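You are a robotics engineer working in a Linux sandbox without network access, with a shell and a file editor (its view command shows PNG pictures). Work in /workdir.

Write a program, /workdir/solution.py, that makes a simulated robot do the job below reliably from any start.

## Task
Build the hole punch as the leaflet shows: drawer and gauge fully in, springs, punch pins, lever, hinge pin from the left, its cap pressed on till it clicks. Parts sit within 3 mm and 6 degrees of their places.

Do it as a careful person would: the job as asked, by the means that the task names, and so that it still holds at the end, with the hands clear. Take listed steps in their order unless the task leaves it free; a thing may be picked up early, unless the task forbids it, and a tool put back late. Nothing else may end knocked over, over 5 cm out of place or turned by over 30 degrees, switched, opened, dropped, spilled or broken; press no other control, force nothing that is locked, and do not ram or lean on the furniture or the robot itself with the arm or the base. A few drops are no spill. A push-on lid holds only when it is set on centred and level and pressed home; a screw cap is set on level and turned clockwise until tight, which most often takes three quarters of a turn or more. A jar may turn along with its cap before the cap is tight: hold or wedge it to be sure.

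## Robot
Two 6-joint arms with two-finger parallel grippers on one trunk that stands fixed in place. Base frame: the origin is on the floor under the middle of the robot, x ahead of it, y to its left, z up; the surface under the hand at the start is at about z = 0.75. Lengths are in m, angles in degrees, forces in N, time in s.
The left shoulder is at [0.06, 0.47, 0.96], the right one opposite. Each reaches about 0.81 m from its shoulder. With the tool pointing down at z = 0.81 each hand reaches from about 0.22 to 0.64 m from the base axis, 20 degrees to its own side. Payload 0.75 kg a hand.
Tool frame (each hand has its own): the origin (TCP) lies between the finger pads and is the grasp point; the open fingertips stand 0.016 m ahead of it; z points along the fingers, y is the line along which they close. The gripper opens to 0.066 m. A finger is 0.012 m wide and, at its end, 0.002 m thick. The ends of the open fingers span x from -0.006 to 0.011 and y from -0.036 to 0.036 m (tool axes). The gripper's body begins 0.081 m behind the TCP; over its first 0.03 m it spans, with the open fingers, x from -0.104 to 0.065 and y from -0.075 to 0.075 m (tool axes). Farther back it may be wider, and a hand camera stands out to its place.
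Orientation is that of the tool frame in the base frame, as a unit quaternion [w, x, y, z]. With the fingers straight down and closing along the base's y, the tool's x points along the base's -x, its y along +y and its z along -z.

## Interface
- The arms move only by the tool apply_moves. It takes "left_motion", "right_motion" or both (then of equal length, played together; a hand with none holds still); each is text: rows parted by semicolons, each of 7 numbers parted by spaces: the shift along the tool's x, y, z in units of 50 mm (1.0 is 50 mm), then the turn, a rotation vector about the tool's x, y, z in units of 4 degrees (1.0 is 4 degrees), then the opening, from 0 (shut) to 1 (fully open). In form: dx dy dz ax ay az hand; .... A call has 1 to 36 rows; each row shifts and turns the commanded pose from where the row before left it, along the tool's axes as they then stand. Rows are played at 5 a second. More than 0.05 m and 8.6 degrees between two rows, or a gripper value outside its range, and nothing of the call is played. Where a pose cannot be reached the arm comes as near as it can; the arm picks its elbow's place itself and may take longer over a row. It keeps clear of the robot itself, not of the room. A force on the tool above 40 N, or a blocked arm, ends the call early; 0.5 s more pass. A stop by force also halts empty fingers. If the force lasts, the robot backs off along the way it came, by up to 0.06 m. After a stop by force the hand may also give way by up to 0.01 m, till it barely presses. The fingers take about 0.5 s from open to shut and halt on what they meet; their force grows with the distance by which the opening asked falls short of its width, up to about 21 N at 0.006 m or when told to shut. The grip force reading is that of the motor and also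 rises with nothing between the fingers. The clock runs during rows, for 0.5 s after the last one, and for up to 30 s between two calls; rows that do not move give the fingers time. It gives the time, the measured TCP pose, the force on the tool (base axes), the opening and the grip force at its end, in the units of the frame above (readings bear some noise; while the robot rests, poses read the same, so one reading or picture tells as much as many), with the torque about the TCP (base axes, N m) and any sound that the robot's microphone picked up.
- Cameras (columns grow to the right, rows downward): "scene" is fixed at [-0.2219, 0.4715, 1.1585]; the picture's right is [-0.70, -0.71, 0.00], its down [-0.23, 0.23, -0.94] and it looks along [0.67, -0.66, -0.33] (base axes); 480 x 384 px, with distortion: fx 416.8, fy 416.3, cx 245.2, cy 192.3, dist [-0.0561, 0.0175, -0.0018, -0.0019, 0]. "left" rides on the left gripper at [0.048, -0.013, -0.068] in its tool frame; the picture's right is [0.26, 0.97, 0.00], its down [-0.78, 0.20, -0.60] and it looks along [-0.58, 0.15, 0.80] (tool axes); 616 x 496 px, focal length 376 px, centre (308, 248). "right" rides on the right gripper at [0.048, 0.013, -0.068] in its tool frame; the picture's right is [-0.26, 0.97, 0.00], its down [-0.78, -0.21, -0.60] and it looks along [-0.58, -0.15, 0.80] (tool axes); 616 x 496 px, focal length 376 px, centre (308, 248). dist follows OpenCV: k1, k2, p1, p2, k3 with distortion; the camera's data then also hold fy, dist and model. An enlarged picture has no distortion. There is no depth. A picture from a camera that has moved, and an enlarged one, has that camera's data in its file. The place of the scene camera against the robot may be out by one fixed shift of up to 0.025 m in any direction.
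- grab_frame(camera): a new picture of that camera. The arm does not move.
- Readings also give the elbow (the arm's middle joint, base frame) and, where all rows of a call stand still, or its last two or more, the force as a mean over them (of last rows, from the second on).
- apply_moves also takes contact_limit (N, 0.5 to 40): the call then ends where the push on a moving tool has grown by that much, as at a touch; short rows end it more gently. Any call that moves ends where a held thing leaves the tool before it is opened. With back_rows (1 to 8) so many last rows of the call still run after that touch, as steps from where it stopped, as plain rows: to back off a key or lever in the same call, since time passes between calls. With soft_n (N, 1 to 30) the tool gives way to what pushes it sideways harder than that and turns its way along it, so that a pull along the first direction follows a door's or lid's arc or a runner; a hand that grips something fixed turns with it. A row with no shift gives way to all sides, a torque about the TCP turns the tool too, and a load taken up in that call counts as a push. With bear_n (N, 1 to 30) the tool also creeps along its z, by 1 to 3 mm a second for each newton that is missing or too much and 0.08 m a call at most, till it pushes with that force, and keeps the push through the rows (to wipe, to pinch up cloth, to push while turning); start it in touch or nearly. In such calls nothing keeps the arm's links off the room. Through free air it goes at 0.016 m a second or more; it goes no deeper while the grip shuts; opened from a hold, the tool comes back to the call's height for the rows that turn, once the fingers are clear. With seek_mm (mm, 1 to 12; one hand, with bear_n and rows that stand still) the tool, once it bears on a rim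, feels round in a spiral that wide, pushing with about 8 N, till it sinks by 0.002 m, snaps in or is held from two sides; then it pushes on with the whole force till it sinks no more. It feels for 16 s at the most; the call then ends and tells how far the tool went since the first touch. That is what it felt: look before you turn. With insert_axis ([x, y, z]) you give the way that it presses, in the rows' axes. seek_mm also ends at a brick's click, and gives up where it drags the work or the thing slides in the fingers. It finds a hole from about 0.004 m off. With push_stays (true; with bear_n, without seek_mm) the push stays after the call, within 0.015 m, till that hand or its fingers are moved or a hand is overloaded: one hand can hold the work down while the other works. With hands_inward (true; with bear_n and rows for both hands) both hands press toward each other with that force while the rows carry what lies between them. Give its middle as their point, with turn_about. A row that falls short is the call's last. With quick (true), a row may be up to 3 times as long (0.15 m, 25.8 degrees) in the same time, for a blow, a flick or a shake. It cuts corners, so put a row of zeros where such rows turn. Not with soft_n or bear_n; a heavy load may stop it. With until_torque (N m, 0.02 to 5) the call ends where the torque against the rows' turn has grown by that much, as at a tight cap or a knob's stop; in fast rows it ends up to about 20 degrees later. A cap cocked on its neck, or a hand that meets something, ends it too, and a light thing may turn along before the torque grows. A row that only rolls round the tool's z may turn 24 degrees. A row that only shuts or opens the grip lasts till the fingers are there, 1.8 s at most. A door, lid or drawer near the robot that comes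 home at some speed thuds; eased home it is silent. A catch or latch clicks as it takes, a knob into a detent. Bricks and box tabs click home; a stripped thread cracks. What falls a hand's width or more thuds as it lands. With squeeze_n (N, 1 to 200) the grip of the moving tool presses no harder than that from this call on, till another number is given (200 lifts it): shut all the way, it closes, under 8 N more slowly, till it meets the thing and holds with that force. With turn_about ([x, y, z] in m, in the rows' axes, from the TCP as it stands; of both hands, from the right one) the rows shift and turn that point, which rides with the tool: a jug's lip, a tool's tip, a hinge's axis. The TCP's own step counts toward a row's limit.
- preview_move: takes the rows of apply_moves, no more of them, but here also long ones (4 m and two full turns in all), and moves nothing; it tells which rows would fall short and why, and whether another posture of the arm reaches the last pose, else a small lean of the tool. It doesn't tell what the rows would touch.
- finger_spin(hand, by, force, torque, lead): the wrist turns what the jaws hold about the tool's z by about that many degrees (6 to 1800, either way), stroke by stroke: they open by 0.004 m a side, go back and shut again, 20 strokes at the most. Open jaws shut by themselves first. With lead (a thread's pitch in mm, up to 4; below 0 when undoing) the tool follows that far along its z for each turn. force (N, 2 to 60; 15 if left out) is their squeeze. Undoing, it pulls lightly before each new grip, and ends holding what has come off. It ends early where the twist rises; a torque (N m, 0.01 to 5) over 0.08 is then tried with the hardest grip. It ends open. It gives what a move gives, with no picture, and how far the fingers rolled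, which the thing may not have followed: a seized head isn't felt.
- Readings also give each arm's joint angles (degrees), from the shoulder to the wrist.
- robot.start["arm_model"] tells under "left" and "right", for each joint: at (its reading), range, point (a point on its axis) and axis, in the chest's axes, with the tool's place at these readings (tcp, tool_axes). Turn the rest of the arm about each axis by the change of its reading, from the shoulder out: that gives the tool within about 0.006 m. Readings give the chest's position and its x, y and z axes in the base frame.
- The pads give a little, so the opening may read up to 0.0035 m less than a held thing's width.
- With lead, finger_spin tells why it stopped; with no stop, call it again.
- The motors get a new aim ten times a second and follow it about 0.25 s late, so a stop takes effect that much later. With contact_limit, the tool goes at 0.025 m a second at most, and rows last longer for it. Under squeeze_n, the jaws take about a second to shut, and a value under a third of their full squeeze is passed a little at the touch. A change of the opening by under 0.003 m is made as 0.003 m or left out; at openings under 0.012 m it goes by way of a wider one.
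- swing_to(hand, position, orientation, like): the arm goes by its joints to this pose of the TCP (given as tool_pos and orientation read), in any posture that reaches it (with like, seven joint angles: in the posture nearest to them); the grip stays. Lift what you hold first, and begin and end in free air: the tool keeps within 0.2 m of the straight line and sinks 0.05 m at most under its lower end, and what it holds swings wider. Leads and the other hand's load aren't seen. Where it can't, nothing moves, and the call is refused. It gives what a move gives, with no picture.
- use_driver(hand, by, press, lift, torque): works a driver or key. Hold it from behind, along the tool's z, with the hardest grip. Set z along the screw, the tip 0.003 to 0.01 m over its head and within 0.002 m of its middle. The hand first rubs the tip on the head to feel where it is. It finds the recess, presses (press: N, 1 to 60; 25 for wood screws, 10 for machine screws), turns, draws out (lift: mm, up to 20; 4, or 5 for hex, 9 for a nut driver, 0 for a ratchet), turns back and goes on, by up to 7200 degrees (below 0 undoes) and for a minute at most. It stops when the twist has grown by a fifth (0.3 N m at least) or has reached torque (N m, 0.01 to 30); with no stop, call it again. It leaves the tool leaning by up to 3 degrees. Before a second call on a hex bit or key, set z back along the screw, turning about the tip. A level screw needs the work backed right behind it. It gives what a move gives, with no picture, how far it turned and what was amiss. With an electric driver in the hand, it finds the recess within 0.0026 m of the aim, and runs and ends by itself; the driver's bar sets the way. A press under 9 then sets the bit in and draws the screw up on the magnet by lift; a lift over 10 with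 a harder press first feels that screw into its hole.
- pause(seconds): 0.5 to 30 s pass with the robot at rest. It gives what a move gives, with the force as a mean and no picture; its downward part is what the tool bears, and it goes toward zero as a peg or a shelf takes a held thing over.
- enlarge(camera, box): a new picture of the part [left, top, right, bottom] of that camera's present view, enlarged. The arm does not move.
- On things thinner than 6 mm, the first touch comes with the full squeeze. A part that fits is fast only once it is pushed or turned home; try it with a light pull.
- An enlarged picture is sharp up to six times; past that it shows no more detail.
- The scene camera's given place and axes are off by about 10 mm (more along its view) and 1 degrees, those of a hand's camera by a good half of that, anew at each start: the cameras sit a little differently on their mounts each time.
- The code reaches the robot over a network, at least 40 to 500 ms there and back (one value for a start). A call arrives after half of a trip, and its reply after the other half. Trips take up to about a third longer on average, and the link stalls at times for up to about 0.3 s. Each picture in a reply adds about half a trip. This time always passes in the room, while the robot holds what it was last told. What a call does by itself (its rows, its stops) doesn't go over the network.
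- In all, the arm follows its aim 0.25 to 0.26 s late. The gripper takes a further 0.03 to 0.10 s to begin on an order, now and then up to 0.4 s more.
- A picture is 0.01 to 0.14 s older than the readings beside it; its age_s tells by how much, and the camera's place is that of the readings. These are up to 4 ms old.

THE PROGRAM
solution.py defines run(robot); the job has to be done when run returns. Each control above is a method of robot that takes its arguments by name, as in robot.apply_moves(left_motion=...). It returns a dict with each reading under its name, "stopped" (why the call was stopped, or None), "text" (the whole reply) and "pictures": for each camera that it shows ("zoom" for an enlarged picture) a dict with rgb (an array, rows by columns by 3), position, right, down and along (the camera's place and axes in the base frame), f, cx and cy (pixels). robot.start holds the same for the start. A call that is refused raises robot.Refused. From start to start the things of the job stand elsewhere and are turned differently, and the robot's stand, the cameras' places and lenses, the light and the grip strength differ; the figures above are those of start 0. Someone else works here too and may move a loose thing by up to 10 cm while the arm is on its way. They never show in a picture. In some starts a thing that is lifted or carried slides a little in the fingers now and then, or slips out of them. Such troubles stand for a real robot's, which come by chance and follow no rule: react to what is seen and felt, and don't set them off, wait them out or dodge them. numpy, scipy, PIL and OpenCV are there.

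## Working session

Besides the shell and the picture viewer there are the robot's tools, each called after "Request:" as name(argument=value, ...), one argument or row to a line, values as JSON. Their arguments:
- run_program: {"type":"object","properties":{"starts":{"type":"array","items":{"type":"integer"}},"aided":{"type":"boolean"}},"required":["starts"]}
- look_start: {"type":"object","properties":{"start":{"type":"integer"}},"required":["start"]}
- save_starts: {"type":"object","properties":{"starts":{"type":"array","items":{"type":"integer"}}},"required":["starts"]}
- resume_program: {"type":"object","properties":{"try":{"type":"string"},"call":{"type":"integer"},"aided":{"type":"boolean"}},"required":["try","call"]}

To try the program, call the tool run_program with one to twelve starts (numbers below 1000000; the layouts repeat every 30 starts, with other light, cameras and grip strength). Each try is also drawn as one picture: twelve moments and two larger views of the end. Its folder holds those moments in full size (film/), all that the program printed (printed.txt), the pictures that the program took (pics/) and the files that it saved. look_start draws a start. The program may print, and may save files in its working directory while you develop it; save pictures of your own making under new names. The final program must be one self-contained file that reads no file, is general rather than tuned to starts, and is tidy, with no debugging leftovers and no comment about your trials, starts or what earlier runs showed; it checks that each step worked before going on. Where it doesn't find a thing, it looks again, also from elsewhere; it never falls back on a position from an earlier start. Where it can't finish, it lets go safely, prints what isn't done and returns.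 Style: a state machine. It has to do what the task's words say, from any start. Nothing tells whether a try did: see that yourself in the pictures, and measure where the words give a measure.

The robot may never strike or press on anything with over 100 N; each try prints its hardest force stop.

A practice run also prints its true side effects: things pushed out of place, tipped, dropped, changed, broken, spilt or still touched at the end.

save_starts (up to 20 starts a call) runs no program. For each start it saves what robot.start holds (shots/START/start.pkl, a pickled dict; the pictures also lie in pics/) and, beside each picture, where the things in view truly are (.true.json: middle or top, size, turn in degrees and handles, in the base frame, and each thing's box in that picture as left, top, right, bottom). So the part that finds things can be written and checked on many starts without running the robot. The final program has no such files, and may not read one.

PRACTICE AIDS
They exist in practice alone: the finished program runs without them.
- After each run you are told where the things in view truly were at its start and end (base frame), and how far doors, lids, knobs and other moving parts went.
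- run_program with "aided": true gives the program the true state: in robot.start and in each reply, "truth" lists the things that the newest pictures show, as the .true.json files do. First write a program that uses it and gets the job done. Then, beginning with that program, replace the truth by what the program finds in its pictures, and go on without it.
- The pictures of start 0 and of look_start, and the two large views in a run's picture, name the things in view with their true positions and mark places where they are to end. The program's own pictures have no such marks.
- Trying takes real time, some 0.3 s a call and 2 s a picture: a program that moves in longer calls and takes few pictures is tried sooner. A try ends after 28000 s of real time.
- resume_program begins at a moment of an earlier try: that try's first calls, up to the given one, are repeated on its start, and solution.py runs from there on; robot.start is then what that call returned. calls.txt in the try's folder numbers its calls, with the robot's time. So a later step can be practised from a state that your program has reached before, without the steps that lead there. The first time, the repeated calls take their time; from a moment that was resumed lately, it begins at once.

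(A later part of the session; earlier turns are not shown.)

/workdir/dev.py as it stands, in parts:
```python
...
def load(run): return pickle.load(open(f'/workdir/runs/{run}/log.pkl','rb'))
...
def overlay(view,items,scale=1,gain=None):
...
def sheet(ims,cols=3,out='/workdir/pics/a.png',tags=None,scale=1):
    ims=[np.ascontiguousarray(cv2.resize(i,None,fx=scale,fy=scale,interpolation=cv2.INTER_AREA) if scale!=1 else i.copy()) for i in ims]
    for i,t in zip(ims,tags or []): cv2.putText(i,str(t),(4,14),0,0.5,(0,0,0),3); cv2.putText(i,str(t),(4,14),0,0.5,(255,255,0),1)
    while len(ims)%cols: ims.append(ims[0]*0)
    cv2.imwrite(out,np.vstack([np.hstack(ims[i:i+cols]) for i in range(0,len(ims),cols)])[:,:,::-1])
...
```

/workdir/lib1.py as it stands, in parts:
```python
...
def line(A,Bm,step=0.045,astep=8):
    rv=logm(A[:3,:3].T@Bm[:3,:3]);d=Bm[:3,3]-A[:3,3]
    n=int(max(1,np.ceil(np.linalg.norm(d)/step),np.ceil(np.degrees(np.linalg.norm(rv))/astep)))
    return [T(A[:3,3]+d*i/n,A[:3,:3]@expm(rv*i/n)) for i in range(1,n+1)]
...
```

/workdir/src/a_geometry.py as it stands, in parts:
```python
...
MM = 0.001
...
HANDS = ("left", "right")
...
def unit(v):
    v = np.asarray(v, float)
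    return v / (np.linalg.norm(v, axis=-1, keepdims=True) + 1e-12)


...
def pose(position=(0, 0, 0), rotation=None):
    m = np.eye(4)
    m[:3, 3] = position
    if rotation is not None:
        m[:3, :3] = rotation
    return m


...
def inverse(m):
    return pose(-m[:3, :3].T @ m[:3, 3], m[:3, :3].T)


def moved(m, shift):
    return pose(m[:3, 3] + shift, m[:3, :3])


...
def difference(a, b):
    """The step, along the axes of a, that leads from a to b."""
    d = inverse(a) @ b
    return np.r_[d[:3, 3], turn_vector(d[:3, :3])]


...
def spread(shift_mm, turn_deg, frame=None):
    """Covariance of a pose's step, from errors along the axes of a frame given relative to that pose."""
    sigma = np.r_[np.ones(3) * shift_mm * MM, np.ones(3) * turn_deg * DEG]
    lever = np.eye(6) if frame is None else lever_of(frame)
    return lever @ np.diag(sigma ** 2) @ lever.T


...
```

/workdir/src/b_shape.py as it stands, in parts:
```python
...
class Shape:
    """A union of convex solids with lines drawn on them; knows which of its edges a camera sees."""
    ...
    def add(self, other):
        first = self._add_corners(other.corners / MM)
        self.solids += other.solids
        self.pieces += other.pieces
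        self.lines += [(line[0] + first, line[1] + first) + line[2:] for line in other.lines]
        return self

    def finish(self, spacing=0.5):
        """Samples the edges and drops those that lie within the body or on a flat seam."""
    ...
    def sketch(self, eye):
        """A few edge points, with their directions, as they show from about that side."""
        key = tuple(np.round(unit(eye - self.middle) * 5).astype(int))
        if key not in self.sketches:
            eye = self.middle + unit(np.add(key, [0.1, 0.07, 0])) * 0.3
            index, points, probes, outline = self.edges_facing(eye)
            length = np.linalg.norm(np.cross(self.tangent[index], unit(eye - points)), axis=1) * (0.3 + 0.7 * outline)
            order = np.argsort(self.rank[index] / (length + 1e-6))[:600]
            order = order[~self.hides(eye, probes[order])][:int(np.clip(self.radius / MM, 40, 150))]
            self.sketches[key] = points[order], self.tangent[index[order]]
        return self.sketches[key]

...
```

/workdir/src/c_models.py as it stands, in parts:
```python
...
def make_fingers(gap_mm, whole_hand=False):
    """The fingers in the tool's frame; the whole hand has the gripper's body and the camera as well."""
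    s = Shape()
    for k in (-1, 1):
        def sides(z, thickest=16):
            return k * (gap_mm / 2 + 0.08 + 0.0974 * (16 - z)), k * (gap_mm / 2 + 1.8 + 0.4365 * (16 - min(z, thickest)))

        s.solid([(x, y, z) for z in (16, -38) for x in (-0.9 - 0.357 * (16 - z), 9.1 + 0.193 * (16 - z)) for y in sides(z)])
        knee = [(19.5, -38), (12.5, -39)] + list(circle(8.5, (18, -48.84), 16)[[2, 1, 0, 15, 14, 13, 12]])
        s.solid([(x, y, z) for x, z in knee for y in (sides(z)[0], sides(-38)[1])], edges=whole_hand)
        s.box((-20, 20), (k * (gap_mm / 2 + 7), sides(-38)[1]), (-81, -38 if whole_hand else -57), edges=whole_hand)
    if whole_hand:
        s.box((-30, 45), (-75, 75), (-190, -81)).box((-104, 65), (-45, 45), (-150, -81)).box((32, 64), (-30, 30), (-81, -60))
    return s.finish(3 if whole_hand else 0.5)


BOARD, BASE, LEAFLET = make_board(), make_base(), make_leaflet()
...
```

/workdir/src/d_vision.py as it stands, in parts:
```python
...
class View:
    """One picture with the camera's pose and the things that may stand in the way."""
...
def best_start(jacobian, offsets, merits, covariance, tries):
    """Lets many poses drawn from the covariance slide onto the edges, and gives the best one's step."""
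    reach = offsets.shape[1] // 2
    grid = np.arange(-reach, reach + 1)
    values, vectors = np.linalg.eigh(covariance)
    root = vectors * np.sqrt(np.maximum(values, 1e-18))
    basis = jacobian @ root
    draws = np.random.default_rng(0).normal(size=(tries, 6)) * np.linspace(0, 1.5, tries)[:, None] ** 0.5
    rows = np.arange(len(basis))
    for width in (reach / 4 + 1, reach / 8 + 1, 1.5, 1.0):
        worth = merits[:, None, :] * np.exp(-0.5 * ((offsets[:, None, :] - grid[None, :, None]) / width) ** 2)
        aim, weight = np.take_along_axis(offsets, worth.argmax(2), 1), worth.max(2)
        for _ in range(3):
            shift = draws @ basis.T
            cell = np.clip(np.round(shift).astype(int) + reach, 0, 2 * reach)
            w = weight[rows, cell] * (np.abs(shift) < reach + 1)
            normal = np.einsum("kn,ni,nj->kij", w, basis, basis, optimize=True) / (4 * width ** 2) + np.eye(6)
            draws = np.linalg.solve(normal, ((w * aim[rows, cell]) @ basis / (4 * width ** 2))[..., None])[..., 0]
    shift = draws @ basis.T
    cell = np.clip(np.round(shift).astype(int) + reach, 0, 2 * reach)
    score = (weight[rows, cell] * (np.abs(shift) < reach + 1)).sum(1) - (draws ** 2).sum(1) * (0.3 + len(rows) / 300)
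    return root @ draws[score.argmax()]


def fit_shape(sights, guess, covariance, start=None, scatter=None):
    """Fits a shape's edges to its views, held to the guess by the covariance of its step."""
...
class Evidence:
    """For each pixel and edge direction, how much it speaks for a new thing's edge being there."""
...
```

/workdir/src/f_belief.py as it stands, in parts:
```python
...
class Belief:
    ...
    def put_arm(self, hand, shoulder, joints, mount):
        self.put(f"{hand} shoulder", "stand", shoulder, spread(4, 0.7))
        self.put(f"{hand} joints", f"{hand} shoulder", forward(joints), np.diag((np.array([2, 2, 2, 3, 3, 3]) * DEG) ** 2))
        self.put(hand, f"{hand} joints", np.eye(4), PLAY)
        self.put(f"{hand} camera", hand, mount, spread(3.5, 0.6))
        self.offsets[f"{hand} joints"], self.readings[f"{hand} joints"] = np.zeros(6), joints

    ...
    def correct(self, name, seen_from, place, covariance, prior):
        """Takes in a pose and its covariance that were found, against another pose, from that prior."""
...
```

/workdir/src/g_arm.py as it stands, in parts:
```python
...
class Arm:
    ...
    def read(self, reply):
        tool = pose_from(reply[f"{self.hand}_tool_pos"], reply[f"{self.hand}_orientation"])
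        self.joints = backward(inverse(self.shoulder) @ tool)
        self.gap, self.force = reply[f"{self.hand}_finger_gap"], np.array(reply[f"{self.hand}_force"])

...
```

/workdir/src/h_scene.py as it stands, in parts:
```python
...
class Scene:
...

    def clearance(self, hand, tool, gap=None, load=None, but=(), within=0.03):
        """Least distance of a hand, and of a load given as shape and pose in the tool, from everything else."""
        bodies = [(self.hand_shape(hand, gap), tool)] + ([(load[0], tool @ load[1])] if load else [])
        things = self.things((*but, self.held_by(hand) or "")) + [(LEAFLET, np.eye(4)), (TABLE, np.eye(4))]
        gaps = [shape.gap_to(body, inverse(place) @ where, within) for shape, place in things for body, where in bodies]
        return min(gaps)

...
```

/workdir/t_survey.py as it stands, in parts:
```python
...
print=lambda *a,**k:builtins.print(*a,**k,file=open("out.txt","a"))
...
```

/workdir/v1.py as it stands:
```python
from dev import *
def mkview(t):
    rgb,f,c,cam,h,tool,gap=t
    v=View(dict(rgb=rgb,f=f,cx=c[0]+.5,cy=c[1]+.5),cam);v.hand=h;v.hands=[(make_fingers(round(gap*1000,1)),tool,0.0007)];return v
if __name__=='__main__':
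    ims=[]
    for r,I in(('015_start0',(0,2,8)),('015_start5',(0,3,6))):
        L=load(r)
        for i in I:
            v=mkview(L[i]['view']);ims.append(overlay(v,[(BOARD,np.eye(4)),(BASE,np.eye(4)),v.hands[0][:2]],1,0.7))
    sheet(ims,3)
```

View /workdir/pics/a.png

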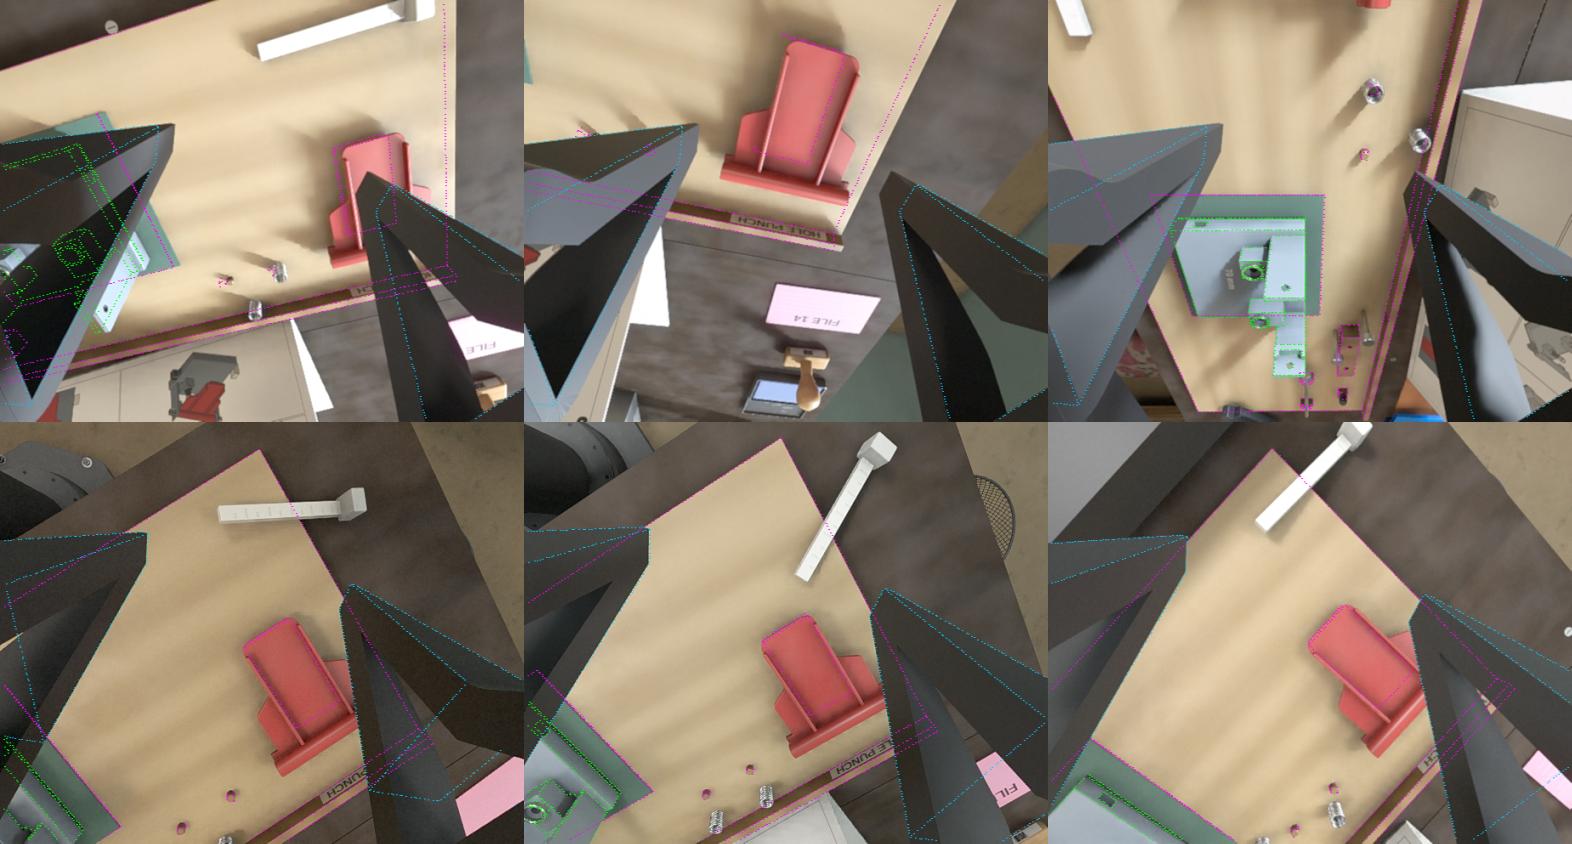

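```bash
cd /workdir; ls runs/016_start6/pics | tr '\n' ' '; head -c 600 runs/016_start6/calls.txt; echo; cat runs/016_start6/pics/$(ls runs/016_start6/pics | grep json | sed -n 6p)
python3 - <<'E'
p='src/c_models.py';s=open(p).read()
s=s.replace('''        knee = [(19.5''','''        s.lines = [line for line in s.lines if s.corners[list(line[:2]), 2].max() > 0 or whole_hand]
        knee = [(19.5''')
s=s.replace('''        def sides(z, thickest=16):
            return k * (gap_mm / 2 + 0.08 + 0.0974 * (16 - z)), k * (gap_mm / 2 + 1.8 + 0.4365 * (16 - min(z, thickest)))''','''        def sides(z):
            return k * (gap_mm / 2 + 0.08 + 0.0974 * (16 - z)), k * (gap_mm / 2 + 1.8 + 0.4365 * (16 - z))''')
open(p,'w').write(s)
p='src/b_shape.py';s=open(p).read()
s=s.replace('''        key = tuple(np.round(unit(eye - self.middle) * 5).astype(int))
        if key not in self.sketches:
            eye = self.middle + unit(np.add(key, [0.1, 0.07, 0])) * 0.3
''','''        key = tuple(np.round(unit(eye - self.middle) * 5).astype(int))
        if key not in self.sketches:
''')
open(p,'w').write(s)
p='src/f_belief.py';s=open(p).read()
s=s.replace('[2, 2, 2, 3, 3, 3]','[2, 2, 2, 4, 4, 4]').replace('spread(3.5, 0.6))','spread([4, 4, 6], 0.7))')
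open(p,'w').write(s)
p='src/h_scene.py';s=open(p).read()
a=s.index('        draws = np.random');b=s.index('    def clearance')
s=s[:a]+'''        fit = fit_fingers(sights, guess, prior)
        if fit.support > 0.5:
            self.belief.correct(hand, camera, fit.pose, fit.covariance, prior)
        return fit.support > 0.5

'''+s[b:]
open(p,'w').write(s)
p='src/d_vision.py';s=open(p).read()
s+='''def fit_fingers(sights, guess, covariance):
    """Searches for the fingers in views of several openings, all round where they are expected."""
    cells = np.arange(-16, 17, 1.0) * MM
    shifts = np.array(list(itertools.product(cells[4:-4], cells[4:-4], cells[::2]))) @ sights[0][0].camera[:3, :3].T
    scores = sum(Evidence(view, [], 3).scores(shape, guess, shifts) for view, shape in sights)
    fits = []
    for _ in range(8):
        shift = shifts[scores.argmax()]
        scores[np.linalg.norm(shifts - shift, axis=1) < 3.5 * MM] = -np.inf
        fits.append(fit_shape(sights, guess, covariance, moved(guess, shift), spread(1.0, 0.7)))
    return max(fits, key=lambda fit: fit.support)


'''
open(p,'w').write(s)
E
cat > s2.py <<'E'
from dev import *
def pic(f):
    j=json.load(open(f[:-3]+'json'));j['rgb']=cv2.imread(f)[:,:,::-1].copy();return j
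if __name__=='__main__':
  ims=[]
  for r in sorted(glob.glob('runs/01[56]_*')):
    for h in HANDS:
        F=sorted(glob.glob(f'{r}/pics/*_{h}.png'));F=[f for f in F if '/000_' not in f][1:4]
        k=-1 if h=='left' else 1
        ax=np.array([[-0.26*k,0.97,0],[-0.78,-0.205*k,-0.6],[-0.58,-0.15*k,0.8]]).T;C=pose([0.0474,0.0126*k,-0.068],Rotation.from_matrix(ax).as_matrix())
        S=[(View(pic(f),C),make_fingers(g)) for f,g in zip(F,(20.,40.,66.))];t=time.time()
        f=fit_fingers(S,np.eye(4),spread([4,4,6],0.7,C));print(r,h,round(f.support,2),difference(C,inverse(f.pose)@C)*np.r_[[1000]*3,[57.3]*3],round(time.time()-t,1))
        if f.support<0.75: ims+=[overlay(v,[(s,f.pose)],1,0.7) for v,s in S]
  if ims: sheet(ims[:9],3,scale=0.8)
E
python3 s2.py
```

```text
000_left.json 000_left.png 000_right.json 000_right.png 000_scene.json 000_scene.png 008_right.json 008_right.png 012_right.json 012_right.png 014_right.json 014_right.png 016_right.json 016_right.png 017_right.json 017_right.png 020_right.json 020_right.png 022_right.json 022_right.png 025_right.json 025_right.png 027_right.json 027_right.png 030_left.json 030_left.png 034_left.json 034_left.png 036_left.json 036_left.png 038_left.json 038_left.png 039_left.json 039_left.png 042_left.json 042_left.png 045_left.json 045_left.png 047_left.json 047_left.png 050_left.json 050_left.png 1 0.8 s swing_to
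2 1.5 s swing_to
3 5.3 s apply_moves
4 8.1 s apply_moves
5 11.9 s apply_moves
6 12.0 s grab_frame
7 15.8 s apply_moves
8 17.6 s apply_moves
9 17.6 s grab_frame
10 19.4 s apply_moves
11 19.5 s grab_frame
12 21.3 s apply_moves
13 21.4 s grab_frame
14 22.6 s grab_frame
15 25.2 s apply_moves
16 25.2 s grab_frame
17 28.5 s apply_moves
18 28.6 s grab_frame
19 31.4 s apply_moves
20 31.5 s grab_frame
21 35.8 s apply_moves
22 35.9 s grab_frame
23 40.0 s apply_moves
24 40.0 s grab_frame
25 44.0 s apply_moves
26 45.8 s apply_moves
27 45.9 s grab_frame
28 47.7 s apply_moves
29 47.7 s grab
{"position": [0.3277, -0.2944, 1.0233], "right": [-0.5547, 0.8254, -0.1051], "down": [0.7888, 0.5619, 0.2495], "along": [0.2649, 0.0555, -0.9627], "f": 376.0, "cx": 308.0, "cy": 248.0, "age_s": 0.029}runs/015_start0 left 0.86 [-1.76   1.471  3.656  0.175  0.285  0.387] 0.8
runs/015_start0 right 0.84 [ 1.185  4.576 -8.253 -0.001  0.268 -0.111] 0.6
runs/015_start5 left 0.86 [ 0.016  0.306 -3.237 -0.021 -0.607 -0.257] 0.6
runs/015_start5 right 0.78 [-4.714  0.257 -9.825  0.667  0.488  0.144] 0.6
runs/016_start11 left 0.88 [ -0.23   -3.409 -15.711   0.794  -0.166   0.237] 0.6
runs/016_start11 right 0.84 [ 3.645 -2.768  4.253  0.898  0.308 -0.283] 0.6
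runs/016_start18 left 0.82 [ 5.342  2.403  3.186  0.281  0.355 -0.218] 0.6
runs/016_start18 right 0.76 [-6.117 -1.213  2.814  0.664  0.106 -0.203] 0.6
runs/016_start2 left 0.86 [ 5.719  5.603 -9.606  0.306 -0.446 -0.08 ] 0.6
runs/016_start2 right 0.82 [-6.013  3.198 11.889  0.758 -1.054  0.351] 0.6
runs/016_start6 left 0.87 [ -0.795   3.611 -15.123   0.528  -0.697   0.036] 0.6
runs/016_start6 right 0.76 [-1.783  2.445 -4.771 -0.226  0.246 -0.267] 0.6
runs/016_start8 left 0.78 [ 1.822  1.106  5.175  0.9   -0.024  0.291] 0.6
runs/016_start8 right 0.82 [-1.003 -3.001 -1.489  0.945 -0.618 -0.152] 0.6
```

```bash
cd /workdir; cat > s3.py <<'E'
from v1 import *
from s2 import pic
SC=Shape().add(BOARD).add(BASE).finish(1.0)
for r,h in(('016_start11','left'),('016_start6','left'),('016_start2','right'),('016_start8','right')):
    l=load(r)[9 if h=='left' else 4];out=[]
    for k in(0.94,0.96,0.98,1,1.02,1.04,1.06):
        v=mkview(l['view']);v.screens=[(v.hands[0][0],v.hands[0][1],0.004)];v.f*=k
        g=pose(v.camera[:3,2]*0.26*(k-1));f=fit_shape([(v,SC)],g,spread(15,4),None,spread(2,0.7));f=fit_shape([(v,SC)],g,spread(15,4),f.pose,spread(1,0.3));out.append(round(float(f.support),3))
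    print(r,h,v.f/k,out)
E
python3 s3.py
```

```text
016_start11 left 376.0 [0.79, 0.816, 0.84, 0.839, 0.829, 0.805, 0.788]
016_start6 left 376.0 [0.805, 0.824, 0.839, 0.854, 0.839, 0.823, 0.799]
016_start2 right 376.0 [0.781, 0.801, 0.814, 0.838, 0.832, 0.81, 0.777]
016_start8 right 376.0 [0.754, 0.775, 0.805, 0.832, 0.825, 0.795, 0.764]
```

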